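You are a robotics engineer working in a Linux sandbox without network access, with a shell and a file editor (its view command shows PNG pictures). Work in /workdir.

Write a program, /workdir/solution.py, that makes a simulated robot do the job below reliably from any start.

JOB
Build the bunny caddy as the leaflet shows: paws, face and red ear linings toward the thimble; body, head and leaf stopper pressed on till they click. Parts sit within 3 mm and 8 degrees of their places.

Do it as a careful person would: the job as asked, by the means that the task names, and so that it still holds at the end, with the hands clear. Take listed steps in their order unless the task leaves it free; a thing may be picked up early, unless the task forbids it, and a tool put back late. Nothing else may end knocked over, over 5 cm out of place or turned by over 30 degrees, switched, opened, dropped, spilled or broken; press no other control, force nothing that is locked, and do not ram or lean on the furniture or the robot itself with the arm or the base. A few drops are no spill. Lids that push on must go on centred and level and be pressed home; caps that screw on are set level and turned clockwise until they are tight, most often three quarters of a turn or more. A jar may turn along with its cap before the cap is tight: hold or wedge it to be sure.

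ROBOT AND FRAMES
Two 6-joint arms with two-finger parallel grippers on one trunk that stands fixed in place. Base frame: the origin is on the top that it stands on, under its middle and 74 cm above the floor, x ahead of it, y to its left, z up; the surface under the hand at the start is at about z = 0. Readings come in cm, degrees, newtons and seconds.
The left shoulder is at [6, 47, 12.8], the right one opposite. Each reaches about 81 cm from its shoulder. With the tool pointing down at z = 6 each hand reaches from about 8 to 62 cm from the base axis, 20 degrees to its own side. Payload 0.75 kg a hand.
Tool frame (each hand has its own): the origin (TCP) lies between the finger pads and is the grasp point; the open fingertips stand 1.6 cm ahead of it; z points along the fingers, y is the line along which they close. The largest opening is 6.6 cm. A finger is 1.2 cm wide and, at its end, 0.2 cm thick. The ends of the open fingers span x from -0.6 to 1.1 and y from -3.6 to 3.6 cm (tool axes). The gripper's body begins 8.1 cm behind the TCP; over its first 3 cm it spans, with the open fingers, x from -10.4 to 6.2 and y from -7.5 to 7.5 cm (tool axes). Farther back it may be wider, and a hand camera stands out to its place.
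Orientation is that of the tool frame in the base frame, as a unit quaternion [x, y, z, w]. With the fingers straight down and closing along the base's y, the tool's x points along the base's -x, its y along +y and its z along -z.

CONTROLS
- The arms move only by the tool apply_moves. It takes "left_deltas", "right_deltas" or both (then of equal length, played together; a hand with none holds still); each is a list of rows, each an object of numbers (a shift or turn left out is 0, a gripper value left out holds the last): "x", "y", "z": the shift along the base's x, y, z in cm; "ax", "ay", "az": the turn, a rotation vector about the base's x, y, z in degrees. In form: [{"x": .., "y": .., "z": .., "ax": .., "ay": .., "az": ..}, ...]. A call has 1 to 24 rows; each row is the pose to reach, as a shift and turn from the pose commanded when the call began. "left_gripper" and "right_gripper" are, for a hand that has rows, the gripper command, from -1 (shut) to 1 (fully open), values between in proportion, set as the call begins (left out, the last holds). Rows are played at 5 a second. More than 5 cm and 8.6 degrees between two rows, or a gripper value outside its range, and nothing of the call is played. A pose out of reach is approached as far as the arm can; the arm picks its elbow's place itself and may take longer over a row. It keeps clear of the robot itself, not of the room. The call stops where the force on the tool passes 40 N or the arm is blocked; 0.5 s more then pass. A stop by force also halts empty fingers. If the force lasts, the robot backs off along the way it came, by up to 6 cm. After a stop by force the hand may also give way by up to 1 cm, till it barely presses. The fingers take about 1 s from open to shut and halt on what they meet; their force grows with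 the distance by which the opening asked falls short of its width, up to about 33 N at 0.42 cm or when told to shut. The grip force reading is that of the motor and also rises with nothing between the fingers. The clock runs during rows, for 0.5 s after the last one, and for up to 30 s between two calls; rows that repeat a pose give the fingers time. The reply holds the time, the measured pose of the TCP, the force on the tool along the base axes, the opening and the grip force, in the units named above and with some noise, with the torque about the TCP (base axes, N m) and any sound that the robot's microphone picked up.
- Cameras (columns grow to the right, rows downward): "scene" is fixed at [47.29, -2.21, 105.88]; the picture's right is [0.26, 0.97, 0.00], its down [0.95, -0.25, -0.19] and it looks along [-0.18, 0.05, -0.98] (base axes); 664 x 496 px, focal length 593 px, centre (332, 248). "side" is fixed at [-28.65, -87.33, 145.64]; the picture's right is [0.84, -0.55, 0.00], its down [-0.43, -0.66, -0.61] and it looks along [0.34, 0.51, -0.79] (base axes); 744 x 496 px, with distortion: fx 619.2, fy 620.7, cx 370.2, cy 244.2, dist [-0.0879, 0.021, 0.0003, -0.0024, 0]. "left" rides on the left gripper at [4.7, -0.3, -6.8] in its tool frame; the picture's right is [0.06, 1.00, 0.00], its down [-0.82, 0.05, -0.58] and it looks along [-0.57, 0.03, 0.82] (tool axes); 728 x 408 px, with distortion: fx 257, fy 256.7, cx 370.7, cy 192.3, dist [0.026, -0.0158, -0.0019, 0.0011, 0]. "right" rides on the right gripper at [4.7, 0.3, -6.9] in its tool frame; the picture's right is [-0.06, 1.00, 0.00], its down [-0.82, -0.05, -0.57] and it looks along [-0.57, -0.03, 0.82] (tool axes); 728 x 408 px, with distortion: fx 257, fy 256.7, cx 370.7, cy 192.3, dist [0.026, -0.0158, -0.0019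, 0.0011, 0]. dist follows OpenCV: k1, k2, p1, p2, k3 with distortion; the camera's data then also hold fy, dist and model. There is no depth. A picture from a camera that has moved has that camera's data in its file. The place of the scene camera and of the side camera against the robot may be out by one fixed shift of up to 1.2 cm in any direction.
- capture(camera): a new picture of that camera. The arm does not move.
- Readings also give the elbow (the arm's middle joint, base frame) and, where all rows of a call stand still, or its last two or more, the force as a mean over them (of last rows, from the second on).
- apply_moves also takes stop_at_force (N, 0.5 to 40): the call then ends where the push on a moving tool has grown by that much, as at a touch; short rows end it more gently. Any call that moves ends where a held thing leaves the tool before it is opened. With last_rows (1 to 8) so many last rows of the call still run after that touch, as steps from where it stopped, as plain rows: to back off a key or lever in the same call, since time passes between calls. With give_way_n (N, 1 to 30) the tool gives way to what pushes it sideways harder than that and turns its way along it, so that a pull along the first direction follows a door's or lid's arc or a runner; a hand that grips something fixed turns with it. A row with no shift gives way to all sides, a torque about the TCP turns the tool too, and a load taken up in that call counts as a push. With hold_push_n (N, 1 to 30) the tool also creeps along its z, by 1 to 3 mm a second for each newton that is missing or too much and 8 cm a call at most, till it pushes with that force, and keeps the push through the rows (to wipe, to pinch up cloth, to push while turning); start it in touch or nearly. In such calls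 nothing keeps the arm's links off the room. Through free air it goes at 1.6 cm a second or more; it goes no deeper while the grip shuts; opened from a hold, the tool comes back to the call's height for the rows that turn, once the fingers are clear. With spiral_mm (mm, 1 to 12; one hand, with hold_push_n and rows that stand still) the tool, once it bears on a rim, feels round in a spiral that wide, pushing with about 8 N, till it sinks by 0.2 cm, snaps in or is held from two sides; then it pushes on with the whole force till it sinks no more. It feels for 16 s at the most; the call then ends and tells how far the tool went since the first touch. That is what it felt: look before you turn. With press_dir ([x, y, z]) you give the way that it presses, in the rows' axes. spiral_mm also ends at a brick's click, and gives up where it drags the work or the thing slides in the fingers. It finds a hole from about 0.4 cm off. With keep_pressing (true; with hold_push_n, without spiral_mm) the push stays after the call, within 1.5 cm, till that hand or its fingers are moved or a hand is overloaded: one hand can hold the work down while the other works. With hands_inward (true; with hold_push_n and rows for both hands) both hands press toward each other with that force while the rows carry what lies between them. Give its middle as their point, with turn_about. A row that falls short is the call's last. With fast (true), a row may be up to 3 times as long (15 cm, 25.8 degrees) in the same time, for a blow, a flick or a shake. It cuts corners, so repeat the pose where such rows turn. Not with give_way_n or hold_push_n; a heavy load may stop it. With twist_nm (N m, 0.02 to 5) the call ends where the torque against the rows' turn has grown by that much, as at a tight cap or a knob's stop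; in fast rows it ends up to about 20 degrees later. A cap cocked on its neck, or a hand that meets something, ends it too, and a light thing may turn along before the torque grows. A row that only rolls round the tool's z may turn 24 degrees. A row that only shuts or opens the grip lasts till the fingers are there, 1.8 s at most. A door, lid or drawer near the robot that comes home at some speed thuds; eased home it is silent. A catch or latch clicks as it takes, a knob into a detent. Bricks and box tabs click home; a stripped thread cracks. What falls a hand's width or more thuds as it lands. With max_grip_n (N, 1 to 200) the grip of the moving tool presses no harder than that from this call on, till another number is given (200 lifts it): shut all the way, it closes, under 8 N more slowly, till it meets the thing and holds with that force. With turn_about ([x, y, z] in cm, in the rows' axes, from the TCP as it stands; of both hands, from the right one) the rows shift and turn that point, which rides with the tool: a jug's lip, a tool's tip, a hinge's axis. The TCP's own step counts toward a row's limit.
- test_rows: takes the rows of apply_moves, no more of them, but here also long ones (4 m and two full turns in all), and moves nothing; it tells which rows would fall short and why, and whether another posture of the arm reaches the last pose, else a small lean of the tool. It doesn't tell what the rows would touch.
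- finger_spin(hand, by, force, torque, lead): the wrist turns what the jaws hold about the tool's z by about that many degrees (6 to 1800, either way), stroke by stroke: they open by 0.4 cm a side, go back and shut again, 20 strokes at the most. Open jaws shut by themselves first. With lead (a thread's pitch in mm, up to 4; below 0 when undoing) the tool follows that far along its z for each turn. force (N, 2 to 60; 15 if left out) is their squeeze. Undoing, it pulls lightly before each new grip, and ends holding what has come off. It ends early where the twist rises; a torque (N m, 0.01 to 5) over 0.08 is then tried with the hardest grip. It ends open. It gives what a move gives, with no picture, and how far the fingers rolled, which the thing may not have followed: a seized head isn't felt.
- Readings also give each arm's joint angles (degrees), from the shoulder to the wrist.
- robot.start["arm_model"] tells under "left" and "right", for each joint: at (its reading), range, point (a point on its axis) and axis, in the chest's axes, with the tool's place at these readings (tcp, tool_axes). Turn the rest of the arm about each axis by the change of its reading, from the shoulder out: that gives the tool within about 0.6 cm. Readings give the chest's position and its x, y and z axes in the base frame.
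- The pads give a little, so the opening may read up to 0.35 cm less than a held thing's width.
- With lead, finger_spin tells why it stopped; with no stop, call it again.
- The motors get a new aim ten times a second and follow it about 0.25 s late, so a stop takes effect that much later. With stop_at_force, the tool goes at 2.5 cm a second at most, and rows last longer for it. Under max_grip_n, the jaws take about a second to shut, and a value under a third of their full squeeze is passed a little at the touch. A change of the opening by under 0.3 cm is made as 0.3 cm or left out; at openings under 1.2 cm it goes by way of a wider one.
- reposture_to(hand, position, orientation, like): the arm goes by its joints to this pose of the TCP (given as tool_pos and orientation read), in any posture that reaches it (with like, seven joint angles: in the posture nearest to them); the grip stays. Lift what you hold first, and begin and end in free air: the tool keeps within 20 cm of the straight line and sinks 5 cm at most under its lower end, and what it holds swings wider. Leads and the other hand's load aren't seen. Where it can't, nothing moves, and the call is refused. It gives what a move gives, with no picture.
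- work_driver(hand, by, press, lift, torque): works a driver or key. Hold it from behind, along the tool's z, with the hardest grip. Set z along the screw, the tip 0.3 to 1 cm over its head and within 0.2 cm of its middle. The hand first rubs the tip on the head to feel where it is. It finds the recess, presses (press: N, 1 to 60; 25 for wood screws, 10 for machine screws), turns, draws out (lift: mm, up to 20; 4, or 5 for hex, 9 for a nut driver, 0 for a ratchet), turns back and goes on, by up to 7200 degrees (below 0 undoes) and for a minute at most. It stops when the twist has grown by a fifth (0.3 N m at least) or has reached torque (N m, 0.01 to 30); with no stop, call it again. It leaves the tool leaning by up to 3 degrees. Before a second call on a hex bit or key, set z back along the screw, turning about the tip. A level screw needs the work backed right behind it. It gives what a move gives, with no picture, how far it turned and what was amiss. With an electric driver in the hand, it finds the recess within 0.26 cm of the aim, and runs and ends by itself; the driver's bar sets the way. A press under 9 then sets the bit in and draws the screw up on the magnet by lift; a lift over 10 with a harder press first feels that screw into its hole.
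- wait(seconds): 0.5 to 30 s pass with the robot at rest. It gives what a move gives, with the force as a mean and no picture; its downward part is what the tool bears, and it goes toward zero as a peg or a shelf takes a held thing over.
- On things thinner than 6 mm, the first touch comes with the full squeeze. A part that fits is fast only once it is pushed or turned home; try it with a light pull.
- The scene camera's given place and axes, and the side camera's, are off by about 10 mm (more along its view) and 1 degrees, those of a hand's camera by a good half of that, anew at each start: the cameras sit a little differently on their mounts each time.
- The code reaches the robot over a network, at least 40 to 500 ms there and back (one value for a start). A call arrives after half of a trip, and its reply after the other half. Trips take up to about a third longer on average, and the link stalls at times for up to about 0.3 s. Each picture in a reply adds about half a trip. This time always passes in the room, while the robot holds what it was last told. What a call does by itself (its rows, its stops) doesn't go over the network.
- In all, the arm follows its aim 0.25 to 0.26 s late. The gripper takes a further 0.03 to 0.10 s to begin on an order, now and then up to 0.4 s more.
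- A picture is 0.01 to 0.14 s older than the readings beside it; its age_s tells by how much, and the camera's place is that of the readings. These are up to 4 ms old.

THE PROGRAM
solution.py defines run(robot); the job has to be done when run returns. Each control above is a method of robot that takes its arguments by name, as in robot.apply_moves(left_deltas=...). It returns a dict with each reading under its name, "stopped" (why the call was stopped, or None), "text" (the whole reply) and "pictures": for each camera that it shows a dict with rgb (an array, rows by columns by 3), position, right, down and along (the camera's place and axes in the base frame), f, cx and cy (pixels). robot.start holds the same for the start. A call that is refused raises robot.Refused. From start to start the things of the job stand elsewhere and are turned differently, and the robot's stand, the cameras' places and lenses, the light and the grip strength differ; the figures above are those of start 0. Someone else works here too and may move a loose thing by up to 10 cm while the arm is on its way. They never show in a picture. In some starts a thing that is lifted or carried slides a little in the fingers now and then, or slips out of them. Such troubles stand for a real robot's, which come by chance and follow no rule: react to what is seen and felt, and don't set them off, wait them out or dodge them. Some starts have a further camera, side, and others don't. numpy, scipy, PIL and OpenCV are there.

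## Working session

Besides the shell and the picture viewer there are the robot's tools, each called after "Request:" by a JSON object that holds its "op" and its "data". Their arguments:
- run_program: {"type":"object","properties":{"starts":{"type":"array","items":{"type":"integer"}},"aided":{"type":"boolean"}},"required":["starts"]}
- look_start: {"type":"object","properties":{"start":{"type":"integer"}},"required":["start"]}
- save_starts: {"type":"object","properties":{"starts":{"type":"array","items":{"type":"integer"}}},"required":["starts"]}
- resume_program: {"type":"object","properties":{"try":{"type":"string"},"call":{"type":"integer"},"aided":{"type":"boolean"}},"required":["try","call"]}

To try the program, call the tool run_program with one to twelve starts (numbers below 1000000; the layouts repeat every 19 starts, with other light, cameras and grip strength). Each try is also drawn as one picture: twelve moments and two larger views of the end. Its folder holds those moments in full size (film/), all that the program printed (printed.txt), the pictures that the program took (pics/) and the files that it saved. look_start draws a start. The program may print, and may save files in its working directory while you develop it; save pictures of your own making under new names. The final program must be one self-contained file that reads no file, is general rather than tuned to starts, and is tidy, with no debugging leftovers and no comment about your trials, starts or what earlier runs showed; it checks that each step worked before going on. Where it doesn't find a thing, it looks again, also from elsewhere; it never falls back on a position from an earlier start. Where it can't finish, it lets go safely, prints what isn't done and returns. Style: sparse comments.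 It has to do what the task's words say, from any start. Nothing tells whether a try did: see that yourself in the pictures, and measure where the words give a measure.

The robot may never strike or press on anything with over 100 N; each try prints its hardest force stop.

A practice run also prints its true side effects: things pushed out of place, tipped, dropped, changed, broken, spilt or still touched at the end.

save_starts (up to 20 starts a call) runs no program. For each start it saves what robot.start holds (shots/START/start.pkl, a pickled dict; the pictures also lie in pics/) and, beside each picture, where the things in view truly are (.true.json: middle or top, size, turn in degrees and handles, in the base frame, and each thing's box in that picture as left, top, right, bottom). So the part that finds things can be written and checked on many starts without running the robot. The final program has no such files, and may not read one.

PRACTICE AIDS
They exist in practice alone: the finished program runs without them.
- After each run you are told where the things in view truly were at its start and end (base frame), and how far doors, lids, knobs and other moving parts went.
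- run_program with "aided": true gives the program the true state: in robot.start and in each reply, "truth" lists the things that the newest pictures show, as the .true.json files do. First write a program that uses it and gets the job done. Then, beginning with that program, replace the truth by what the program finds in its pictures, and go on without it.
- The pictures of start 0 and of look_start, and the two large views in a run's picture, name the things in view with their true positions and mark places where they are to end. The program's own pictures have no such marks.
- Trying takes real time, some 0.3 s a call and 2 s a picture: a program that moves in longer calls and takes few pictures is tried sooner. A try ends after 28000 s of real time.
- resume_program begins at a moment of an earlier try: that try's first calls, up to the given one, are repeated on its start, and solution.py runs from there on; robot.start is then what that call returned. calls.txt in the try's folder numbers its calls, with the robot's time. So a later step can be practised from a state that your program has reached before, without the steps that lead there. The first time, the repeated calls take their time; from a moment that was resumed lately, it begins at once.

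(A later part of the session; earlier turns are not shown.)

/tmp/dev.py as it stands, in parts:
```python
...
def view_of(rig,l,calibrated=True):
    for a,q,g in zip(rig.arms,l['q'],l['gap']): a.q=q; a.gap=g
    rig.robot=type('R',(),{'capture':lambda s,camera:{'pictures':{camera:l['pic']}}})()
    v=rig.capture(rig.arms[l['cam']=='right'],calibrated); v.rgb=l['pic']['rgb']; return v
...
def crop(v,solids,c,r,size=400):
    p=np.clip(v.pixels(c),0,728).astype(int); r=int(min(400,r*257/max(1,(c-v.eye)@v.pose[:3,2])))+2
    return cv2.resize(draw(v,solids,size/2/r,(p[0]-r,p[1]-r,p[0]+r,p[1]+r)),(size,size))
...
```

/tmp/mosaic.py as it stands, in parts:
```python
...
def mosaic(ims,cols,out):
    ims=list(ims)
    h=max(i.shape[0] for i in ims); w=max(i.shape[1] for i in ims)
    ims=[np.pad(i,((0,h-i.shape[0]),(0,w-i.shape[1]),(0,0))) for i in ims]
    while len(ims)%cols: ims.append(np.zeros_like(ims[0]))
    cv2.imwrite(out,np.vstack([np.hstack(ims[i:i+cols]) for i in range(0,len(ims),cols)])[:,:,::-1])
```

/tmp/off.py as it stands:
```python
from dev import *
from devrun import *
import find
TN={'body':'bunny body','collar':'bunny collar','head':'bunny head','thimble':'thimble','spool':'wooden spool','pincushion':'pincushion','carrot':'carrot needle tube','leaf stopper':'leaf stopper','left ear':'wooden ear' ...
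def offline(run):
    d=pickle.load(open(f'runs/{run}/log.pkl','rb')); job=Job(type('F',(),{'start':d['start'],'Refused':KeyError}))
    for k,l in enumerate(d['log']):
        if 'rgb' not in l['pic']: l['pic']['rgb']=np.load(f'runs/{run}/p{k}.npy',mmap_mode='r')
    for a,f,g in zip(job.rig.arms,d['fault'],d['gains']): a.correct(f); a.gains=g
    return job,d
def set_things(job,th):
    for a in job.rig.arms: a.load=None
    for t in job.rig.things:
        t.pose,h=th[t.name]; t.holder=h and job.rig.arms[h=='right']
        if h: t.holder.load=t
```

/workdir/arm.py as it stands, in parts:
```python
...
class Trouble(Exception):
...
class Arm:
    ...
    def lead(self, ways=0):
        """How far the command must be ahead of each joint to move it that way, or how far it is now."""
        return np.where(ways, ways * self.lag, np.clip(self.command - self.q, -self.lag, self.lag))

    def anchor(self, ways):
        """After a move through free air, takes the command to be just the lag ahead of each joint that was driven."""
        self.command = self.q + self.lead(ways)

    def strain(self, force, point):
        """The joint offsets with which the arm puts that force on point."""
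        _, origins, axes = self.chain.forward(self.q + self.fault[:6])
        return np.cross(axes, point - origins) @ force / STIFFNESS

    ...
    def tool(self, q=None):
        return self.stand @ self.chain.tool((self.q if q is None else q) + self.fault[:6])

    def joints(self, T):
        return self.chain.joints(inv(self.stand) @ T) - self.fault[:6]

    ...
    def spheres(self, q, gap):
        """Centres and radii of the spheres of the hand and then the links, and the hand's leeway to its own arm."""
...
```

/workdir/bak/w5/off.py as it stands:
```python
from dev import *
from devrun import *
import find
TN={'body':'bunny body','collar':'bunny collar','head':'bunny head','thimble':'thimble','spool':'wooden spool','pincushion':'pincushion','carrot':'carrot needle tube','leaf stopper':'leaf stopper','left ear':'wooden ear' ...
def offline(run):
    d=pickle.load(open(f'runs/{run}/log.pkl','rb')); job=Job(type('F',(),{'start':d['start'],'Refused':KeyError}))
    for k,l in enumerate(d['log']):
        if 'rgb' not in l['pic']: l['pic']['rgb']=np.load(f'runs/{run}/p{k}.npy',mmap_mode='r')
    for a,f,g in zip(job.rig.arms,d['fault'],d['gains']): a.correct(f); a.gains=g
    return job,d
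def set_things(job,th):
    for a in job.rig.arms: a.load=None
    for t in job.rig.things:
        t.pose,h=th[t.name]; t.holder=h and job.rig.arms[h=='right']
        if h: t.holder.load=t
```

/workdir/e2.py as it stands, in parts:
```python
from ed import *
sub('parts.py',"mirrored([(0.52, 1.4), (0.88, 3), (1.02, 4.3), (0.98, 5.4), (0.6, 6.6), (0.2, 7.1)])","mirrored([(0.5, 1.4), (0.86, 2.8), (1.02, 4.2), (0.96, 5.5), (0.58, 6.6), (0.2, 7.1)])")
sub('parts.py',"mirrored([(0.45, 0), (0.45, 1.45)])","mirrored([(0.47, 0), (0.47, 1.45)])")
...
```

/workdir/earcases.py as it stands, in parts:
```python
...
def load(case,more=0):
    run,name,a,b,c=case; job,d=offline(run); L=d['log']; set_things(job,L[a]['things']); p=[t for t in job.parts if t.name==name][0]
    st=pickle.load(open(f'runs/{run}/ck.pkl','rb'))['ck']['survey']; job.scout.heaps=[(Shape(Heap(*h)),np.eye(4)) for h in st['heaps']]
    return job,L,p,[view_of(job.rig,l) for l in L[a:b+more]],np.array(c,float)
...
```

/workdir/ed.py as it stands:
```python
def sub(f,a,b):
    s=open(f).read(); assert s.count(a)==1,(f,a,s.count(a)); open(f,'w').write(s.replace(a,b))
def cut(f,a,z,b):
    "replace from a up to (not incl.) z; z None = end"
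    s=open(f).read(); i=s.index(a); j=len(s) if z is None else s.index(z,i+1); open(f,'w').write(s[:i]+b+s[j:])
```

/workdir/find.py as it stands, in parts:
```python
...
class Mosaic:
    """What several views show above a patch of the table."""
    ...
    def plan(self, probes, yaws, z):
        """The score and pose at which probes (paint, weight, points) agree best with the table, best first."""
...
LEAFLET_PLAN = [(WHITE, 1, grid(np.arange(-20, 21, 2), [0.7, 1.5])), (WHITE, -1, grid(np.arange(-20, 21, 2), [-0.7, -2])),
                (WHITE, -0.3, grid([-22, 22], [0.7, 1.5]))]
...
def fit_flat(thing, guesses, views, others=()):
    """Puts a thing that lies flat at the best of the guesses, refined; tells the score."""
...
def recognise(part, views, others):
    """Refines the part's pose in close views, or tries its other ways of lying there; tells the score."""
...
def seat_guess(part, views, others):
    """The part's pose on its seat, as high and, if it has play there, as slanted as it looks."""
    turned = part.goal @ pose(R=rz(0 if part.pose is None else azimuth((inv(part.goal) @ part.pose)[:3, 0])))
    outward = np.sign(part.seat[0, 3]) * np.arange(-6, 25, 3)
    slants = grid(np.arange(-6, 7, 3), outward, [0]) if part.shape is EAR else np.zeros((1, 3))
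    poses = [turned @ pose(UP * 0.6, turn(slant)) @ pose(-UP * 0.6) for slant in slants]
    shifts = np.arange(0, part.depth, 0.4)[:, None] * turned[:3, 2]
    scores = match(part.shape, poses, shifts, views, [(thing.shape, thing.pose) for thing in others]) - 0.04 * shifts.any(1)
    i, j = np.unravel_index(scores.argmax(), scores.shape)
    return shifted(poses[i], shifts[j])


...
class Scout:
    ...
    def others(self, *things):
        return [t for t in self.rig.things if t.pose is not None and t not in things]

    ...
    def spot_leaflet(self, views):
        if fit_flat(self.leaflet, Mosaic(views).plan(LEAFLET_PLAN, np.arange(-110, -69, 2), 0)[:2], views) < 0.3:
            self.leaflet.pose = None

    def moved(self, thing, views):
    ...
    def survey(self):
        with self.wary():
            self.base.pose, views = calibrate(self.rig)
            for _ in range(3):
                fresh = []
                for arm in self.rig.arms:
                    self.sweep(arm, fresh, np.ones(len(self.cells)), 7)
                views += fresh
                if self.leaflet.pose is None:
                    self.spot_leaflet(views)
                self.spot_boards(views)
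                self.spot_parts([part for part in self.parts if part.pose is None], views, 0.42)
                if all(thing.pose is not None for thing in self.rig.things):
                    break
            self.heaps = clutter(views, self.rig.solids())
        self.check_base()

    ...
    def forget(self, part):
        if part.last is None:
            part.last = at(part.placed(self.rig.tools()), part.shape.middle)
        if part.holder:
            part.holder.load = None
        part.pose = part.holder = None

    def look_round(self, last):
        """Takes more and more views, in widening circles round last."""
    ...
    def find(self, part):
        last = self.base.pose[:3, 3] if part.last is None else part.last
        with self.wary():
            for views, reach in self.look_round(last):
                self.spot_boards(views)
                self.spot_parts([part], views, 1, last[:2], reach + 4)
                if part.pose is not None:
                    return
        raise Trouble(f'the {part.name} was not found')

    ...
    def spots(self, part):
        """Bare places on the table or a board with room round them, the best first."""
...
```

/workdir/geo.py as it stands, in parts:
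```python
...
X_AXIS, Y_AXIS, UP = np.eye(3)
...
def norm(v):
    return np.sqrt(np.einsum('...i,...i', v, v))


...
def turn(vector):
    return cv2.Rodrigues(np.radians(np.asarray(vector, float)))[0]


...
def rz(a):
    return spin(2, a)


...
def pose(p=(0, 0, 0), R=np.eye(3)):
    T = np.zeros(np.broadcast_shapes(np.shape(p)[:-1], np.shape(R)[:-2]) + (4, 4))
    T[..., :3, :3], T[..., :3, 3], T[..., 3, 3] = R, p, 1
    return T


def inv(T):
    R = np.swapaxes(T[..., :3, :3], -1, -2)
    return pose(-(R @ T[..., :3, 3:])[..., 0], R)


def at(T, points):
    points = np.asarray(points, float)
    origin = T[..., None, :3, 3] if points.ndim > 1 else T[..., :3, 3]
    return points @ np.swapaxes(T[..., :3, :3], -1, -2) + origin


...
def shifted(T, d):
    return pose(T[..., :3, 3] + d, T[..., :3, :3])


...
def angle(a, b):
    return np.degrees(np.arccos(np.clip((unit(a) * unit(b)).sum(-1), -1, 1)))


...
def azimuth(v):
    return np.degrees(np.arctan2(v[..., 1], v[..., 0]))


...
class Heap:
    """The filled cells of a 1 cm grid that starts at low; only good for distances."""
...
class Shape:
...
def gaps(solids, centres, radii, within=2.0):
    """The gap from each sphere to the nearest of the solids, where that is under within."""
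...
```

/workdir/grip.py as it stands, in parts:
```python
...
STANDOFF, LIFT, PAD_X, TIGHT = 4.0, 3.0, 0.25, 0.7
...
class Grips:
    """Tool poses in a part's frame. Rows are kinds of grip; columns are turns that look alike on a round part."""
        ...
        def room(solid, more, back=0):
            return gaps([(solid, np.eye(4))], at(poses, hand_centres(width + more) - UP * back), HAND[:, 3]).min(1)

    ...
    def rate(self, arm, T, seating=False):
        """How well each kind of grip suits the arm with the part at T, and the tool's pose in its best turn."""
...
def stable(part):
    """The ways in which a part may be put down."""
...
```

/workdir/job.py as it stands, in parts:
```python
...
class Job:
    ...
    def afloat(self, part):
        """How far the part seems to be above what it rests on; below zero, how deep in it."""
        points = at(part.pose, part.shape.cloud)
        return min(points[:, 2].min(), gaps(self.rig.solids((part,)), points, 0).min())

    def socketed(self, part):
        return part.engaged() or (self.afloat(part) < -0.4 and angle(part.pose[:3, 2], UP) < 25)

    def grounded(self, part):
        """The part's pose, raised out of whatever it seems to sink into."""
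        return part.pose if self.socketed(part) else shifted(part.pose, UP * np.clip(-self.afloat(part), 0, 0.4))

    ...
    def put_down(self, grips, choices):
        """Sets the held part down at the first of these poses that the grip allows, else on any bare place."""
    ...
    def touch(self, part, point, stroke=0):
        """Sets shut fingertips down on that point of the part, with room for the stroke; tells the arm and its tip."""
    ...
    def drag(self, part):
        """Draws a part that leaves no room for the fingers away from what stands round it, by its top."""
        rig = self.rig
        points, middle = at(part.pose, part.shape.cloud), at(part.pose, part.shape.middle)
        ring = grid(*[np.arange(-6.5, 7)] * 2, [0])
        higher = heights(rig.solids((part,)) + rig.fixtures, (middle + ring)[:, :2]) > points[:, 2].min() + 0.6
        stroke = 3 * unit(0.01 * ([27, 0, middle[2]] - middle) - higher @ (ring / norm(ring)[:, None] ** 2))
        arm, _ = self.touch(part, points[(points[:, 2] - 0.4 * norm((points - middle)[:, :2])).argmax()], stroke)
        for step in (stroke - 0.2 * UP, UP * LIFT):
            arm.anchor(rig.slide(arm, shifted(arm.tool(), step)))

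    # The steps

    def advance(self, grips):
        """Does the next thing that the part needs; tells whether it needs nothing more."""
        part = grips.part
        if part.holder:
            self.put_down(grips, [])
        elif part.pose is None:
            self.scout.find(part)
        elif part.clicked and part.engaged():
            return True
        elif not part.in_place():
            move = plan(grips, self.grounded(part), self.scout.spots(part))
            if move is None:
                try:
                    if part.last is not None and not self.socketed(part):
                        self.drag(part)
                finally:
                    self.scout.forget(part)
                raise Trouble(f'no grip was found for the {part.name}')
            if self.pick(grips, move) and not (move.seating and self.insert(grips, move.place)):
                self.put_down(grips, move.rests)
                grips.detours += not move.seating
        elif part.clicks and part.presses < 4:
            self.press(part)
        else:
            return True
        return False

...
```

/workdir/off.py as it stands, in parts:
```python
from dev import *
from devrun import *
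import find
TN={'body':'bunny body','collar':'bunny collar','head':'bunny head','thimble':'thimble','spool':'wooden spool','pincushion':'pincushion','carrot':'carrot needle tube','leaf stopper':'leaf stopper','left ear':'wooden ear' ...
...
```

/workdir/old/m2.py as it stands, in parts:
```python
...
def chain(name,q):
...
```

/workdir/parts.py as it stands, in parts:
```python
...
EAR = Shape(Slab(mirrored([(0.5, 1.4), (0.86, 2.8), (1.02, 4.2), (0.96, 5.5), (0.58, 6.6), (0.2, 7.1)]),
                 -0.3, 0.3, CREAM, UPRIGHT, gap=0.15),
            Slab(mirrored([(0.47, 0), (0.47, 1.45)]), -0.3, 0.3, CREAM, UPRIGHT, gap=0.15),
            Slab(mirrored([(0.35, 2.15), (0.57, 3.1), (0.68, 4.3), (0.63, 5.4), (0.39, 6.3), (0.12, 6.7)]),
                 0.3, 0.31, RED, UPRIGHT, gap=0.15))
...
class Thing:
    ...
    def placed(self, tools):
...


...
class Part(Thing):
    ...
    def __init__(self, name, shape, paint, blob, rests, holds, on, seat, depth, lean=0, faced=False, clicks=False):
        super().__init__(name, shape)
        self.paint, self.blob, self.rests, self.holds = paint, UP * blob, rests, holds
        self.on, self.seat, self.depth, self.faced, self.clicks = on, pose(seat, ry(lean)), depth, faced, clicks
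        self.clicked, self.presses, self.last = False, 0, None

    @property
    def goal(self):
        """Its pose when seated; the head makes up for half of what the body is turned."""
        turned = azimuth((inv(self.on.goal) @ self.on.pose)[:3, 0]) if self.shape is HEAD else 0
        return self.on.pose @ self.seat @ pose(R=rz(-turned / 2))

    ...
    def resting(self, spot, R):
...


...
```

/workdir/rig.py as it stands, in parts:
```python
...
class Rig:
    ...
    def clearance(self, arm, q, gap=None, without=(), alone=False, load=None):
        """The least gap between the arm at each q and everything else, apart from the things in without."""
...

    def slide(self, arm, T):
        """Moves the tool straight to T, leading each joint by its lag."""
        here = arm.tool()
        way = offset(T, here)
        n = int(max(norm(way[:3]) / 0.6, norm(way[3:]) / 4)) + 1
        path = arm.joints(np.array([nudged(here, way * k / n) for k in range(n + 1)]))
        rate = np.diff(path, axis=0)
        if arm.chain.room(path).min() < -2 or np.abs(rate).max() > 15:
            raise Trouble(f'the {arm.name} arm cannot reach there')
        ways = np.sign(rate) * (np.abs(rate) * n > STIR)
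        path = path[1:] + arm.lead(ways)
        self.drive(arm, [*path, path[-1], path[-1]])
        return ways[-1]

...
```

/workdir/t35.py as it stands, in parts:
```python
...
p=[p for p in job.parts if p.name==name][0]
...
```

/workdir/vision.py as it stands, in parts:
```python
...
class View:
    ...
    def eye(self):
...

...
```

```bash
cd /workdir && python - <<'E'
from ed import *
sub('find.py','''        if fit_flat(self.leaflet, Mosaic(views).plan(LEAFLET_PLAN, np.arange(-110, -69, 2), 0)[:2], views) < 0.3:
            self.leaflet.pose = None
''','''        if self.leaflet.pose is None:
            guesses = Mosaic(views).plan(LEAFLET_PLAN, np.arange(-110, -69, 2), 0)
            ahead = [T for T in guesses if T[0, 3] > 30 and abs(T[1, 3]) < 30][:3]
            if ahead and fit_flat(self.leaflet, ahead, views) < 0.3:
                self.leaflet.pose = None
''')
sub('find.py','''                if self.leaflet.pose is None:
                    self.spot_leaflet(views)
''','''                self.spot_leaflet(views)
''')
sub('find.py','''            for views, reach in self.look_round(last):
''','''            for views, reach in self.look_round(last):
                self.spot_leaflet(views)
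''')
E
cat > t43.py <<'E'
from off import *
ims=[]
for run,name,ks in eval(sys.argv[1]):
    job,d=offline(run); L=d['log']
    for k in ks:
        v=view_of(job.rig,L[k]); p=[t for t in job.rig.things if t.name==name][0]
        set_things(job,L[k]['things'])
        so=[(t.shape,t.placed(v.tools)) for t in job.rig.things if t.pose is not None]
        ims.append(crop(v,so,at(p.placed(v.tools),p.shape.middle),8,380))
mosaic(ims,4,'view/a.png')
E
OMP_NUM_THREADS=1 python t43.py "[('024_start47','right ear',[63,64,78,79]),('024_start56','right ear',[131,132]),('024_start39','right ear',[84,85])]"; cat t35.py; grep -n "sink" runs/024_start47/dev.txt | tail -4 | cut -c1-250;  grep -n "sink" runs/024_start56/dev.txt | tail -3 | cut -c1-250
```

```text
# why no grip: stages of rate for a part at the end of a run
from off import *
run,name=sys.argv[1:3]
job,d=offline(run); set_things(job,d['log'][-1]['things']); sc=job.scout; rig=job.rig
ck=pickle.load(open(f'runs/{run}/ck.pkl','rb'))['ck']; st=list(ck.values())[-1]
rig.unknown=sc.heaps=[(Shape(Heap(*h)),np.eye(4)) for h in st.get('heaps',[])]
p=[p for p in job.parts if p.name==name][0]
print('leaflet',sc.leaflet.pose[:3,3],azimuth(sc.leaflet.pose[:3,0]),'heaps',[(h[0].low,h[0].high) for h in sc.heaps])
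for t in rig.things:
    if t.pose is not None: print(t.name,at(t.pose,t.shape.middle).round(1),end='; ')
print()
g=Grips(rig,p); T=job.grounded(p)
for arm in rig.arms:
    arm.q=arm.home
    tools=(T if p.faced else levelled(T))@g.poses
    tilt=angle(tools[...,:3,2],-UP)
    valid=g.fits&(tilt<min(100,56+6*T[2,3]))&(np.abs(tools[...,2,1])<0.45)
    ways=np.stack([tools[valid],tools[valid]@pose(-UP*STANDOFF),shifted(tools[valid],UP*LIFT)],1)
    q=arm.joints(ways); room=arm.chain.room(q).min(1)
    gap=g.width[np.nonzero(valid)[0]]+TIGHT
    clear=np.min([rig.clearance(arm,q[:,k],gap,(p,),alone=True) for k in range(3)],0)
    print(arm.name,valid.sum(),'room',np.sort(room)[-5:],'n',(room>2.25).sum(),'clear',np.sort(clear[room>2.25])[-5:])
    for i in np.argsort(-room)[:4]: print(q[i,0].round(),tilt[valid][i].round(),clear[i].round(2))
arm=rig.arms[0]
tools=(T if p.faced else levelled(T))@g.poses
print('T',T.round(2))
tilt=angle(tools[...,:3,2],-UP)
for lim in (0.45,0.6):
  valid=g.fits&(tilt<min(100,56+6*T[2,3]))&(np.abs(tools[...,2,1])<lim)
  print(lim,valid.sum(),g.fits.sum(),g.fits.size)
tl=tools[valid]; q=arm.joints(tl); gap=g.width[np.nonzero(valid)[0]]+TIGHT
for i in np.argsort(tilt[valid])[:30]:
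    c,r,own=arm.spheres(q[i],gap[i])
    w={t.name:gaps([(t.shape,t.pose)],c,r).min() for t in rig.things if t is not p and t.pose is not None}; w['table']=(c[:,2]-r).min()
    k=sorted(w,key=w.get)[:2]
    print(tl[i,:3,2].round(2),'ytilt',tl[i,2,1].round(2),'room',arm.chain.room(q[i]).round(),q[i].round(),[(n,round(w[n],1)) for n in k])
126: 344 p70    sink mouth 0.15 -> -0.85 rot [-0.2  0.1 -0. ] h/side/Fz 84/4/5 58/1/5 34/9/4 32/12/4 30/2/5 4/5/3 -3/12/6 -27/15/7 -57/5/5 -85/4/5 []
138: 372 p75    sink mouth 0.15 -> -0.30 rot [-0.7 -1.2  0.1] h/side/Fz 83/9/5 64/5/5 33/5/4 6/5/5 -16/11/5 -28/13/11 -30/21/16 []
150: 401 p80    sink mouth 0.15 -> -0.00 rot [-1.8 -2.9  0.2] h/side/Fz 69/11/-3 53/5/-2 31/3/-3 8/7/-3 -0/2/-1 -0/11/1 []
162: 433 p85    sink mouth 0.15 -> -0.53 rot [-0.4 -0.5  0.2] h/side/Fz 65/10/5 38/1/5 16/12/5 6/10/3 -16/9/4 -32/10/4 -48/9/6 -53/4/10 -53/10/14 []
240: 654 p143   sink mouth 0.15 -> -0.07 rot [-0.7 -0.8 -0. ] h/side/Fz 66/18/4 26/8/4 22/10/3 18/5/4 -5/3/4 -7/3/6 -7/10/8 []
262: 704 p153   sink mouth 0.15 -> -0.85 rot [-0.2 -0.4 -0.1] h/side/Fz 81/4/5 59/9/4 55/12/4 44/7/4 36/7/3 20/10/5 7/6/3 -6/10/5 -30/3/5 -62/13/3 -85/16/4 []
274: 734 p158   sink mouth 0.15 -> -0.99 rot [-0.5 -0.2 -0. ] h/side/Fz 70/4/5 33/4/4 19/12/4 -7/7/4 -36/11/3 -48/7/5 -70/9/5 -99/11/5 []
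```

View /workdir/view/a.png

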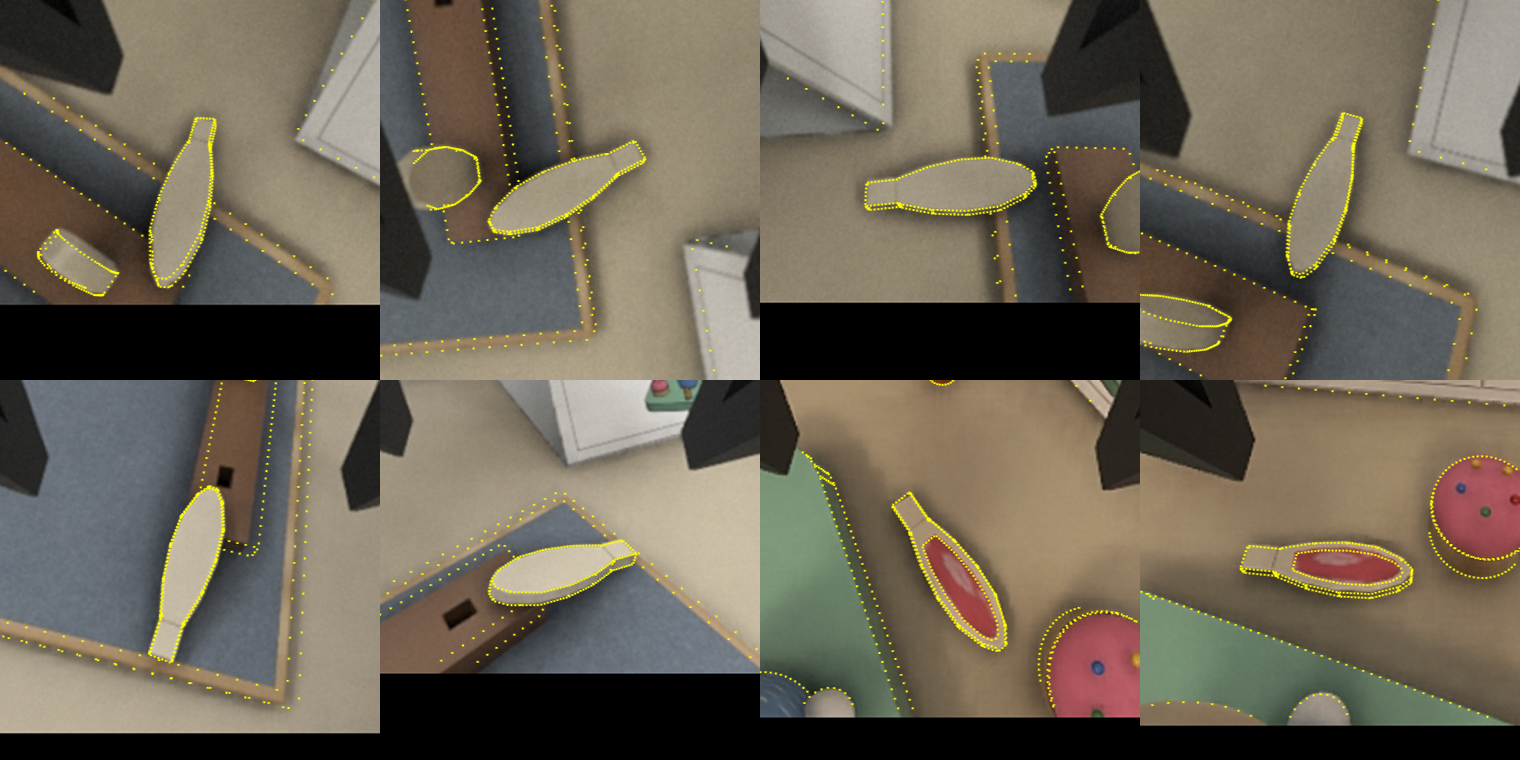

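```bash
cd /workdir && cat > t44.py <<'E'
# why no grip at a picture
from off import *
for run,name,k in eval(sys.argv[1]):
    job,d=offline(run); set_things(job,d['log'][k]['things']); sc=job.scout; rig=job.rig
    st=pickle.load(open(f'runs/{run}/ck.pkl','rb'))['ck']['survey']
    rig.unknown=sc.heaps=[(Shape(Heap(*h)),np.eye(4)) for h in st.get('heaps',[])]
    p=[p for p in job.parts if p.name==name][0]; recognise(p,[view_of(rig,l) for l in d['log'][k-1:k+1]],sc.others(p))
    g=Grips(rig,p); T=job.grounded(p); print(run,k,'afloat',round(job.afloat(p),2),at(T,p.shape.middle),T[2,:3],'heaps',[(h[0].low,h[0].high) for h in sc.heaps],sc.leaflet.pose is not None)
    for arm in rig.arms: arm.q=arm.home
    for arm in rig.arms:
        tools=T@g.poses; tilt=angle(tools[...,:3,2],-UP)
        valid=g.fits&(tilt<min(100,56+6*T[2,3]))&(np.abs(tools[...,2,1])<0.65)&(g.width[:,None]>1)
        tl=tools[valid]; q=arm.joints(tl); gap=g.width[np.nonzero(valid)[0]]+TIGHT; room=arm.chain.room(q)
        cl=rig.clearance(arm,q,gap,(p,),alone=True); print(' ',arm.name,valid.sum(),(room>2).sum(),'rate',g.rate(arm,T)[0].max().round(1),'seat',g.rate(arm,p.goal,True)[0].max().round(1))
        for i in np.argsort(-cl)[:2]:
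            c,r,own=arm.spheres(q[i],gap[i])
            w={t.name:gaps([(t.shape,t.pose)],c,r).min() for t in rig.things if t is not p and t.pose is not None}; w['table']=(c[:,2]-r).min()
            print('     ',cl[i].round(2),tl[i,:3,2].round(2),'depth',(inv(tl[i])@T@[0,0,4.6,1])[2].round(2),'room',room[i].round(),[(n,round(w[n],2)) for n in sorted(w,key=w.get)[:2]])
    t0=time.time(); m=plan(g,T,sc.spots(p)); print('  plan',m and (m.arm.name,m.score,m.seating),round(time.time()-t0))
E
OMP_NUM_THREADS=1 python t44.py "[('024_start47','right ear',64),('024_start47','right ear',79),('024_start56','right ear',132),('024_start39','right ear',85)]"; grep -n "HAND\b" -A12 arm.py | head -60
```

```text
024_start47 64 afloat 0.03 [38.23 27.75  1.75] [0.08 0.91 0.4 ] heaps [(array([  0. , -70. ,   0.3]), array([64. , 71. ,  9.3]))] True
  left 322 322 rate -2.7 seat -0.3
      0.46 [-0.43 -0.26 -0.87] depth 1.8 room 25.0 [('bunny board', np.float64(0.46)), ('leaflet', np.float64(0.81))]
      0.43 [-0.37 -0.24 -0.9 ] depth 1.8 room 27.0 [('bunny board', np.float64(0.43)), ('left ear', np.float64(0.9))]
  right 322 0 rate -inf seat -0.5
      -9.0 [ 0.76  0.28 -0.58] depth 0.4 room -11.0 [('base', np.float64(-3.82)), ('table', np.float64(-1.52))]
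      -9.0 [ 0.76  0.28 -0.58] depth 0.4 room -11.0 [('base', np.float64(-1.08)), ('body', np.float64(-0.76))]
  plan None 3
024_start47 79 afloat -0.0 [40.26 27.37  0.87] [-0.05  0.99  0.16] heaps [(array([  0. , -70. ,   0.3]), array([64. , 71. ,  9.3]))] True
  left 280 280 rate -2.6 seat -0.3
      0.41 [-0.13  0.04 -0.99] depth 1.8 room 28.0 [('bunny board', np.float64(0.41)), ('table', np.float64(1.05))]
      0.38 [-0.06  0.05 -1.  ] depth 1.8 room 30.0 [('bunny board', np.float64(0.38)), ('table', np.float64(1.09))]
  right 280 0 rate -inf seat -0.5
      -9.0 [ 0.83  0.11 -0.55] depth 0.4 room -12.0 [('base', np.float64(-3.54)), ('table', np.float64(-3.06))]
      -9.0 [ 0.83  0.11 -0.55] depth 0.4 room -12.0 [('base', np.float64(-2.38)), ('body', np.float64(-2.27))]
  plan None 3
024_start56 132 afloat 0.06 [42.89 23.52  2.17] [0.03 0.96 0.29] heaps [(array([  0. , -70. ,   0.3]), array([64. , 71. ,  9.3]))] False
  left 322 322 rate -2.4 seat -0.6
      0.54 [-0.09  0.44 -0.89] depth 1.8 room 31.0 [('bunny board', np.float64(0.54)), ('base', np.float64(2.0))]
      0.52 [-0.09  0.38 -0.92] depth 1.8 room 33.0 [('bunny board', np.float64(0.52)), ('base', np.float64(2.0))]
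  right 322 0 rate -inf seat -0.3
      -9.0 [ 0.12 -0.87 -0.48] depth 0.4 room -15.0 [('collar', np.float64(-3.95)), ('base', np.float64(-3.93))]
      -9.0 [ 0.12 -0.87 -0.48] depth 0.4 room -15.0 [('collar', np.float64(-4.04)), ('body', np.float64(-3.43))]
  plan None 3
024_start39 85 afloat 0.11 [36.9   4.54  0.5 ] [ 0.03 -1.    0.02] heaps [(array([  0. , -70. ,   0.3]), array([64. , 71. ,  9.3]))] True
  left 252 96 rate -inf seat -0.4
      -1.54 [-0.03  0.01 -1.  ] depth 1.8 room 22.0 [('head', np.float64(-1.54)), ('collar', np.float64(0.39))]
      -1.58 [-0.03  0.01 -1.  ] depth 1.65 room 23.0 [('head', np.float64(-1.58)), ('collar', np.float64(0.38))]
  right 252 189 rate -inf seat -0.3
      -0.5 [-0.05  0.42 -0.91] depth 1.8 room 25.0 [('pincushion', np.float64(-0.5)), ('head', np.float64(-0.42))]
      -0.57 [-0.05  0.42 -0.91] depth 1.65 room 25.0 [('pincushion', np.float64(-0.57)), ('head', np.float64(-0.48))]
  plan None 3
28:HAND = np.vstack([FINGER, FINGER * [1, -1, 1, 1], PALM])
29-JAWS = np.repeat([Y_AXIS, -Y_AXIS, 0 * Y_AXIS], [len(FINGER), len(FINGER), len(PALM)], 0)
30-# Share of the way from shoulder to elbow, or from elbow to wrist, and radius.
31-UPPER_ARM = np.array([(0.55, 6.5), (0.8, 7), (1, 6.5)])
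32-FOREARM = np.array([(0.2, 5.5), (0.4, 5), (0.6, 4.5), (0.8, 4.5), (1, 5)])
33-# What may be wrong in an arm's readings: joint zeros, the camera's mount, the stand's place and tilt.
34-DOUBT = np.array([1.5, 1, 1, 3, 3, 3, 0.5, 0.5, 0.5, 0.4, 0.4, 0.4, 0.5, 0.5, 0.4, 0.3, 0.3])
35-# Degrees by which friction holds each joint behind its command, and the least turn that counts as a move.
36-LAG = np.array([0.17, 0.85, 0.35, 0.12, 0.12, 0.15])
37-STIR = np.array([0.03, 0.06, 0.05, 0.12, 0.12, 0.2])
38-# N cm per degree.
39-STIFFNESS = np.array([75, 400, 400, 30, 65, 30])
40-SUBSETS = grid(*[(0, 1)] * 6)
--
45:    return HAND[:, :3] + np.multiply.outer(gap / 2, JAWS)
46-
47-
48-def camera_pose(picture):
49-    U, _, V = np.linalg.svd(np.c_[picture['right'], picture['down'], picture['along']])
50-    return pose(picture['position'], U @ V)
51-
52-
53-def from_segment(P, a, b):
54-    d = (b - a)[..., None, :]
55-    P = P - a[..., None, :]
56-    return norm(P - d * np.clip((P * d).sum(-1) / (d * d).sum(-1), 0, 1)[..., None])
57-
--
135:        to_stand = from_segment(centres[..., :len(HAND), :], shoulder * [1, 1, 0], shoulder) - 9.3
136:        own = np.minimum((to_links - PALM[:-1, 3]).min(-1), (to_stand - HAND[:, 3]).min(-1))
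137:        return centres, np.r_[HAND[:, 3], UPPER_ARM[:, 1], FOREARM[:, 1]], own
138-
139-    def bulk(self, q=None):
140-        """The arm as solids, for what it hides from a camera."""
141-        T = self.tool(q)
142-        finger = FINGER_HULL + [0, self.gap / 2, 0]
143-        centres, radii, _ = self.spheres(self.q if q is None else q, self.gap)
144-        rest = slice(2 * len(FINGER), None)
145-        return [(Shape(Hull(finger), Hull(finger * [1, -1, 1])), T),
146-                (Shape(*(Ball(c, 0.85 * r, NONE, gap=9) for c, r in zip(centres[rest], radii[rest]))), np.eye(4))]
```

```bash
cd /workdir && cat > t45.py <<'E'
from off import *
for run,name,k in eval(sys.argv[1]):
    job,d=offline(run); set_things(job,d['log'][k]['things']); sc=job.scout; rig=job.rig
    st=pickle.load(open(f'runs/{run}/ck.pkl','rb'))['ck']['survey']
    rig.unknown=sc.heaps=[(Shape(Heap(*h)),np.eye(4)) for h in st.get('heaps',[])]
    p=[p for p in job.parts if p.name==name][0]; recognise(p,[view_of(rig,l) for l in d['log'][k-1:k+1]],sc.others(p))
    g=Grips(rig,p); T=job.grounded(p); print(run,k,'spots',np.array(list(sc.spots(p))).tolist())
    for arm in rig.arms: arm.q=arm.home
    z=g.poses[:,0,:3,2]; lean=np.degrees(np.arctan2(z[:,1],-z[:,2])); edge=g.width>1
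    for arm in rig.arms:
        s=g.rate(arm,p.goal,True)[0]; ok=edge&(s>-np.inf); print('  seat',arm.name,ok.any() and (lean[ok].min().round(),lean[ok].max().round()))
        s=g.rate(arm,T)[0]; ok=edge&(s>-np.inf); print('  here',arm.name,ok.any() and (lean[ok].min().round(),lean[ok].max().round()))
        for spot in list(sc.spots(p))[:2]:
            ls=[]
            for R in stable(p):
                s=g.rate(arm,p.resting(spot,R))[0]; ok=edge&(s>-np.inf)
                if ok.any(): ls.append((int(np.sign(R[2,1])),int(np.abs(lean[ok]).min().round())))
            print('    ',spot,ls)
E
OMP_NUM_THREADS=1 python t45.py "[('024_start47','right ear',64),('024_start56','right ear',132)]"
```

```text
024_start47 64 spots [[24.0, 24.5, 0.7997151271074472], [14.0, -9.5, 0.0], [24.5, -29.0, 0.8004720418512079], [24.0, 36.5, 0.7994050444904133], [40.5, -8.0, 0.0], [13.0, 11.0, 0.0]]
  seat left (np.float64(28.0), np.float64(60.0))
  here left (np.float64(-96.0), np.float64(-84.0))
     [24.  24.5  0.8] [(1, 60), (1, 64), (1, 60), (1, 48), (1, 64), (1, 44), (1, 44), (1, 44), (1, 44), (1, 48), (1, 60), (1, 44), (-1, 60), (-1, 64), (-1, 60), (-1, 48), (-1, 64), (-1, 48), (-1, 48), (-1, 48), (-1, 48), (-1, 48), (-1, 60), (-1, 48)]
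     [14.  -9.5  0. ] [(1, 96), (1, 48), (1, 48), (1, 52), (1, 68), (1, 76), (1, 76), (1, 92), (1, 92), (1, 92), (1, 92), (1, 92), (-1, 96), (-1, 48), (-1, 48), (-1, 52), (-1, 68), (-1, 76), (-1, 76), (-1, 92), (-1, 92), (-1, 92), (-1, 92), (-1, 92)]
  seat right (np.float64(-8.0), np.float64(60.0))
  here right False
     [24.  24.5  0.8] []
     [14.  -9.5  0. ] [(1, 48), (1, 48), (1, 60), (1, 48), (1, 68), (1, 76), (1, 72), (1, 60), (1, 52), (1, 64), (1, 48), (1, 48), (-1, 48), (-1, 48), (-1, 60), (-1, 48), (-1, 68), (-1, 76), (-1, 72), (-1, 60), (-1, 52), (-1, 64), (-1, 48), (-1, 48)]
024_start56 132 spots [[16.0, 5.5, 0.0], [21.5, 19.0, 0.0], [33.5, 21.5, 0.8005835941557962], [26.0, -22.5, 0.8004722225614387], [28.0, 32.5, 0.8003605206731663], [15.5, 29.5, 0.0]]
  seat left (np.float64(44.0), np.float64(84.0))
  here left (np.float64(-100.0), np.float64(-36.0))
     [16.   5.5  0. ] [(1, 52), (1, 48), (1, 48), (1, 48), (1, 48), (1, 68), (1, 72), (1, 72), (1, 72), (1, 56), (1, 56), (1, 60), (-1, 52), (-1, 48), (-1, 48), (-1, 48), (-1, 48), (-1, 68), (-1, 72), (-1, 72), (-1, 72), (-1, 56), (-1, 56), (-1, 60)]
     [21.5 19.   0. ] [(1, 48), (1, 48), (1, 48), (1, 48), (1, 68), (1, 48), (1, 48), (1, 48), (1, 48), (1, 48), (1, 68), (1, 48), (-1, 48), (-1, 48), (-1, 48), (-1, 48), (-1, 68), (-1, 48), (-1, 48), (-1, 48), (-1, 48), (-1, 48), (-1, 68), (-1, 48)]
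  seat right (np.float64(-24.0), np.float64(84.0))
  here right False
     [16.   5.5  0. ] [(1, 56), (1, 80), (1, 84), (1, 84), (1, 80), (1, 72), (1, 72), (1, 72), (1, 72), (1, 56), (1, 56), (1, 60), (-1, 56), (-1, 80), (-1, 84), (-1, 84), (-1, 80), (-1, 72), (-1, 72), (-1, 72), (-1, 72), (-1, 56), (-1, 56), (-1, 60)]
     [21.5 19.   0. ] [(1, 48), (1, 48), (1, 48), (-1, 48), (-1, 48), (-1, 48)]
```

```bash
cd /workdir && cat t17.py; OMP_NUM_THREADS=1 python t17.py 024_start39 414 426 | cut -c1-200;  OMP_NUM_THREADS=1 python t17.py 024_start39 480 489 | cut -c1-200; sed -n 1,28p arm.py
```

```text
# t17.py run a b : call trace
import pickle,sys,numpy as np
d=pickle.load(open(f'runs/{sys.argv[1]}/log.pkl','rb'))
for c in d['calls']:
    if int(sys.argv[2])<=c['n']<=int(sys.argv[3]):
        r=c['r']; a=c['a']
        if c['k']=='capture': print(c['n'],'capture',a); continue
        h='left' if 'left_deltas' in a else 'right'
        print(c['n'],h,len(a.get(h+'_deltas',[])),'grip',a.get(h+'_gripper'),r[h+'_tool_pos'],'gap',r[h+'_finger_gap'],r[h+'_finger_force'],'F',r[h+'_force'],r.get('heard') or '',(r['stopped'] or '')[:70])
414 left 4 grip None [36.15, 3.89, 3.93] gap 0.0 25.8 F [2.9, -4.6, 3.2]  
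415 left 3 grip None [36.24, 3.9, 3.77] gap 0.0 25.4 F [3.5, -4.2, 3.6]  
416 left 3 grip None [36.15, 4.13, 3.1] gap 0.0 25.6 F [2.8, -4.9, 2.9]  
417 left 3 grip None [36.17, 4.05, 2.78] gap 0.0 25.8 F [0.4, -0.7, 0.6]  
418 left 3 grip None [36.13, 4.09, 2.78] gap 0.0 26.0 F [-6.8, 8.8, -0.1]  
419 left 3 grip None [36.2, 3.99, 2.8] gap 0.0 26.2 F [-3.0, 3.2, -0.1]  
420 left 3 grip None [36.29, 3.84, 2.72] gap 0.0 26.1 F [5.1, -5.8, 3.6]  
421 left 3 grip None [36.36, 3.81, 2.48] gap 0.0 26.2 F [5.8, -7.2, 5.2]  
422 left 3 grip None [36.36, 3.81, 2.47] gap 0.0 25.8 F [5.5, -7.4, 7.2]  
423 left 3 grip None [36.38, 3.8, 2.47] gap 0.0 25.4 F [7.3, -8.3, 12.2]  
424 left 8 grip None [39.35, 4.14, 2.6] gap 0.0 26.1 F [-9.5, 9.3, 0.2]  
425 left 8 grip None [39.38, 4.19, 4.75] gap 0.0 26.0 F [-0.9, 0.0, -6.8]  
426 left 5 grip None [39.38, 4.19, 4.81] gap 0.0 25.8 F [-3.2, 4.3, -2.8]  
480 left 3 grip None [37.53, 3.7, 3.3] gap 0.0 23.5 F [12.4, -16.5, -2.1]  
481 left 3 grip None [37.53, 3.67, 3.07] gap 0.0 23.8 F [4.4, -7.5, -3.5]  
482 left 3 grip None [37.55, 3.62, 3.1] gap 0.0 24.0 F [10.3, -13.1, -1.0]  
483 left 3 grip None [37.51, 3.64, 2.78] gap 0.0 24.4 F [9.5, -14.0, -1.6]  
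484 left 3 grip None [37.53, 3.64, 2.41] gap 0.0 23.6 F [11.9, -14.6, -1.4]  
485 left 3 grip None [37.5, 3.68, 2.4] gap 0.0 23.9 F [11.3, -15.7, -0.4]  
486 left 3 grip None [37.49, 3.69, 2.4] gap 0.0 24.2 F [10.1, -13.8, -0.2]  
487 left 8 grip None [40.56, 4.1, 2.76] gap 0.0 23.6 F [-12.1, 14.1, -1.1]  
488 left 8 grip None [40.62, 4.08, 4.93] gap 0.0 23.7 F [-0.8, 0.3, -5.9]  
489 left 5 grip None [40.59, 4.02, 5.02] gap 0.0 24.3 F [3.7, -3.8, -1.9]  
from kin import *
from vision import *


# ---------------------------------------------------------------- arms

class Trouble(Exception):
    pass


def finger_spheres():
    """Spheres that fill the +y finger of the shut gripper, with a little to spare."""
    rows = []
    for z in (1.45, 1.05, 0.55, -0.1, -0.9, -1.9, -3.1, -4.3, -5.4):
        s = min((1.6 - z) / 6.1, 1)
        r = 0.13 + 0.95 * s
        low, high = -0.25 - 2.45 * s + r, 0.8 + 2.1 * s - r
        rows += [(x, r + 0.35 * s, z, r + 0.04 + 0.35 * s) for x in np.linspace(low, high, 3)]
    return np.array(rows + [(x, y, -7.3, 1.8) for x in (-1.1, 1.1) for y in (1.4, 3)])


FINGER = finger_spheres()
FINGER_HULL = np.array([(x, y, z) for z, xs, ys in ((1.6, (-0.3, 0.85), (0, 0.3)), (-4.5, (-2.7, 2.9), (0.3, 2.5)),
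                                                    (-5.8, (-2.6, 2.9), (0.35, 2.6))) for x in xs for y in ys])
PALM = np.array([(x, y, -10.1, 2.5) for x in (-1.8, 1.8) for y in (-5.8, -2.9, 0, 2.9, 5.8)]
                + [(-8.8, 0, -11.7, 3.3), (-6.5, 0, -14, 3.5), (4.7, 0, -8.4, 2.3), (4.5, 0, -11.5, 2.8),
                   (0, 0, -13.8, 4.6)])
HAND = np.vstack([FINGER, FINGER * [1, -1, 1, 1], PALM])
```

```bash
cd /workdir && sed -n 58,134p arm.py && python - <<'E'
from ed import *
sub('rig.py','''    def slide(self, arm, T):
        """Moves the tool straight to T, leading each joint by its lag."""''','''    def slide(self, arm, T, strain=0):
        """Moves the tool straight to T, leading each joint by its lag."""''')
sub('rig.py','path = path[1:] + arm.lead(ways)','path = path[1:] + arm.lead(ways) + strain')
sub('job.py','''        arm, _ = self.touch(part, points[(points[:, 2] - 0.4 * norm((points - middle)[:, :2])).argmax()], stroke)
        for step in (stroke - 0.2 * UP, UP * LIFT):
            arm.anchor(rig.slide(arm, shifted(arm.tool(), step)))
''','''        arm, tip = self.touch(part, points[(points[:, 2] - 0.4 * norm((points - middle)[:, :2])).argmax()], stroke)
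        rig.slide(arm, shifted(arm.tool(), stroke), arm.strain(-UP * 8, at(arm.tool(), tip)))
        arm.anchor(rig.slide(arm, shifted(arm.tool(), UP * LIFT)))
''')
sub('parts.py','''        self.clicked, self.presses, self.last = False, 0, None
''','''        self.clicked, self.presses, self.last, self.backwards = False, 0, None, False
''')
sub('parts.py','''pose(R=rz(-turned / 2))''','''pose(R=rz(180 * self.backwards - turned / 2))''')
sub('find.py','''    turned = part.goal @ pose(R=rz(0 if part.pose is None else azimuth((inv(part.goal) @ part.pose)[:3, 0])))
''','''    seat = part.on.pose @ part.seat
    turned = rz(0 if part.pose is None else azimuth((inv(seat) @ part.pose)[:3, 0]))
''')
sub('find.py','''    poses = [turned @ pose(UP * 0.6, turn(slant)) @ pose(-UP * 0.6) for slant in slants]
    shifts = np.arange(0, part.depth, 0.4)[:, None] * turned[:3, 2]
''','''    poses = [seat @ pose(UP * 0.6, turn(slant) @ turned) @ pose(-UP * 0.6) for slant in slants]
    shifts = np.arange(0, part.depth, 0.4)[:, None] * seat[:3, 2]
''')
sub('job.py','''        part = grips.part
        if part.holder:
            self.put_down(grips, [])
''','''        part = grips.part
        part.backwards = False
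        if part.holder:
            self.put_down(grips, [])
''')
sub('job.py','''            move = plan(grips, self.grounded(part), self.scout.spots(part))
            if move is None:
                try:
                    if part.last is not None and not self.socketed(part):
                        self.drag(part)
                finally:
                    self.scout.forget(part)
                raise Trouble(f'no grip was found for the {part.name}')
''','''            move = self.choose(grips)
''')
sub('job.py','''    def advance(self, grips):
''','''    def choose(self, grips):
        """Plans the next carry. An ear that lies face down may go into its slot backwards, to be turned from there."""
        part = grips.part
        for part.backwards in (False, True)[:1 + (part.shape is EAR and part.pose[2, 1] > 0.5)]:
            move = plan(grips, self.grounded(part), self.scout.spots(part))
            if move is not None:
                return move
        try:
            if part.last is not None and not self.socketed(part):
                self.drag(part)
        finally:
            self.scout.forget(part)
        raise Trouble(f'no grip was found for the {part.name}')

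    def advance(self, grips):
''')
E
sed -i 's/t0=time.time(); m=plan(g,T,sc.spots(p))/p.backwards=True; t0=time.time(); m=plan(g,T,sc.spots(p))/' t44.py;  OMP_NUM_THREADS=1 python t44.py "[('024_start47','right ear',64),('024_start47','right ear',79),('024_start56','right ear',132)]" | grep plan; cat t38.py
```

```text
class Arm:
    """Joint vectors are as read; poses are true ones, as far as the calibration knows."""

    def __init__(self, start, name):
        self.name = name
        self.chain = Chain(start['arm_model'][name], start['chest position'])
        self.read(start)
        self.command = self.q
        self.given_mount = inv(self.chain.tool(self.q)) @ camera_pose(start['pictures'][name])
        self.correct(np.zeros(len(DOUBT)))
        self.gains, self.load = None, None
        self.lag = LAG
        self.home = self.chain.joints(pose([24, 40 * self.chain.side, 26], leaning(-20 * self.chain.side, 0)))

    def read(self, reply):
        T = pose(reply[self.name + '_tool_pos'], Rotation.from_quat(reply[self.name + '_orientation']).as_matrix())
        self.q = self.chain.joints(T)
        self.motors = np.delete(reply[self.name + '_joint angles'], 2) * self.chain.signs
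        self.gap = reply[self.name + '_finger_gap']
        self.force = np.array(reply.get(self.name + '_mean force', reply[self.name + '_force']), float)

    def lead(self, ways=0):
        """How far the command must be ahead of each joint to move it that way, or how far it is now."""
        return np.where(ways, ways * self.lag, np.clip(self.command - self.q, -self.lag, self.lag))

    def anchor(self, ways):
        """After a move through free air, takes the command to be just the lag ahead of each joint that was driven."""
        self.command = self.q + self.lead(ways)

    def strain(self, force, point):
        """The joint offsets with which the arm puts that force on point."""
        _, origins, axes = self.chain.forward(self.q + self.fault[:6])
        return np.cross(axes, point - origins) @ force / STIFFNESS

    def trim(self, error, point, tolerance, lead):
        """The joint steps that best remove the error at point; sticky joints are left alone where others will do."""
        J = self.sensitivity(self.q, point)[:, :6] / tolerance[:, None]
        used = J * SUBSETS[:, None]
        across = np.swapaxes(used, 1, 2)
        steps = np.linalg.solve(across @ used + np.eye(6), across @ (error / tolerance)[:, None])[..., 0]
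        slack = self.lag - np.sign(steps) * lead
        doubt = SUBSETS * (0.02 + 0.08 * self.lag + 0.2 * slack) * norm(J.T)
        return steps[(norm(steps @ J.T - error / tolerance) ** 2 + norm(doubt) ** 2).argmin()]

    def correct(self, fault):
        self.fault = fault
        self.mount = nudged(self.given_mount, fault[6:12])
        shoulder = pose(self.chain.shoulder)
        self.stand = nudged(shoulder, np.r_[fault[12:], 0]) @ inv(shoulder)

    def tool(self, q=None):
        return self.stand @ self.chain.tool((self.q if q is None else q) + self.fault[:6])

    def joints(self, T):
        return self.chain.joints(inv(self.stand) @ T) - self.fault[:6]

    def sensitivity(self, q, point):
        """How each fault shifts a point that rides with the camera, and turns it."""
        T, origins, axes = self.chain.forward(q + self.fault[:6])
        R = T[:3, :3].T

        def turning(axes, origins):
            return np.c_[np.radians(np.cross(axes, point - origins)), axes]

        return np.vstack([turning(axes, origins), np.c_[R, 0 * R], turning(R, at(T, self.mount[:3, 3])),
                          np.eye(3, 6), turning(np.eye(2, 3), self.chain.shoulder)]).T

    def spheres(self, q, gap):
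        """Centres and radii of the spheres of the hand and then the links, and the hand's leeway to its own arm."""
        T, origins, _ = self.chain.forward(q + self.fault[:6])
        shoulder, elbow, wrist = (origins[..., i, :] for i in (0, 2, 3))
        links = [a[..., None, :] + rows[:, :1] * (b - a)[..., None, :]
                 for a, b, rows in ((shoulder, elbow, UPPER_ARM), (elbow, wrist, FOREARM))]
        centres = at(self.stand, np.concatenate([at(T, hand_centres(gap)), *links], -2))
        palm = at(T, PALM[:-1, :3])
        to_links = np.minimum(from_segment(palm, shoulder, elbow) - 5.5, from_segment(palm, elbow, wrist) - 1.1)
  plan ('left', np.float64(-5.054416694666549), False) 3
  plan ('left', np.float64(-4.9287908813845025), False) 3
  plan ('left', np.float64(-7.340182568960772), True) 3
# plan coverage for moved parts: t38.py seed n runs...
from off import *
rng=np.random.default_rng(int(sys.argv[1])); N=int(sys.argv[2]); fails=[]; tot=0; rest=0
for run in sys.argv[3:]:
    job,d=offline(run); restore(job,pickle.load(open(f'runs/{run}/ck.pkl','rb'))['ck']['survey']); sc=job.scout; rig=job.rig
    for a in rig.arms: a.q=a.home
    for p in job.parts:
        if p.pose is None: p.pose=p.goal; continue
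        T0=p.pose; c0=at(T0,p.blob); k=0
        for _ in range(60):
            if k>=N: break
            a=rng.uniform(0,360); xy=c0[:2]+rng.uniform(4,10)*rz(a)[:2,0]
            R=rz(rng.uniform(0,360))@(T0[:3,:3] if p.shape is not EAR else ry(90)@rz(rng.choice([90,-90])))
            solids=rig.solids((p,))+rig.fixtures
            h=heights(solids,xy+grid(*[(-1.5,0,1.5)]*2))
            if np.ptp(h)>0.2 or h.max()>2.4 or xy[0]<3: continue
            T=p.resting(np.r_[xy,h.max()],R); pts=at(T,p.shape.cloud)
            if gaps(solids+sc.heaps,pts[pts[:,2]>h.max()+0.7] if p.shape is not EAR else pts+UP*0.7,0).min()<0.5: continue
            k+=1; tot+=1; p.pose=T; t0=time.time()
            g=Grips(rig,p); m=plan(g,job.grounded(p),sc.spots(p)); rest+=bool(m and not m.seating)
            if m is None:
                near=sorted((round(float(gaps([(t.shape,t.pose)],pts[pts[:,2]>h.max()+0.3],0).min()),1),t.name) for t in sc.others(p))[:2]
                print(run,p.name,at(T,p.shape.middle).round(1),f'tilt {angle(T[:3,2],UP):.0f}',near,f'fix {gaps(rig.fixtures,pts,0).min():.1f} heap {gaps(sc.heaps,pts,0).min():.1f} {time.time()-t0:.0f}s',flush=True); fails.append((run,p.name,T))
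        p.pose=p.goal
    print('..',run,tot,rest,len(fails),flush=True); pickle.dump(fails,open(f'fails{sys.argv[1]}.pkl','wb'))
print('total',tot,'rest',rest,'fails',len(fails)); pickle.dump(fails,open(f'fails{sys.argv[1]}.pkl','wb'))
```

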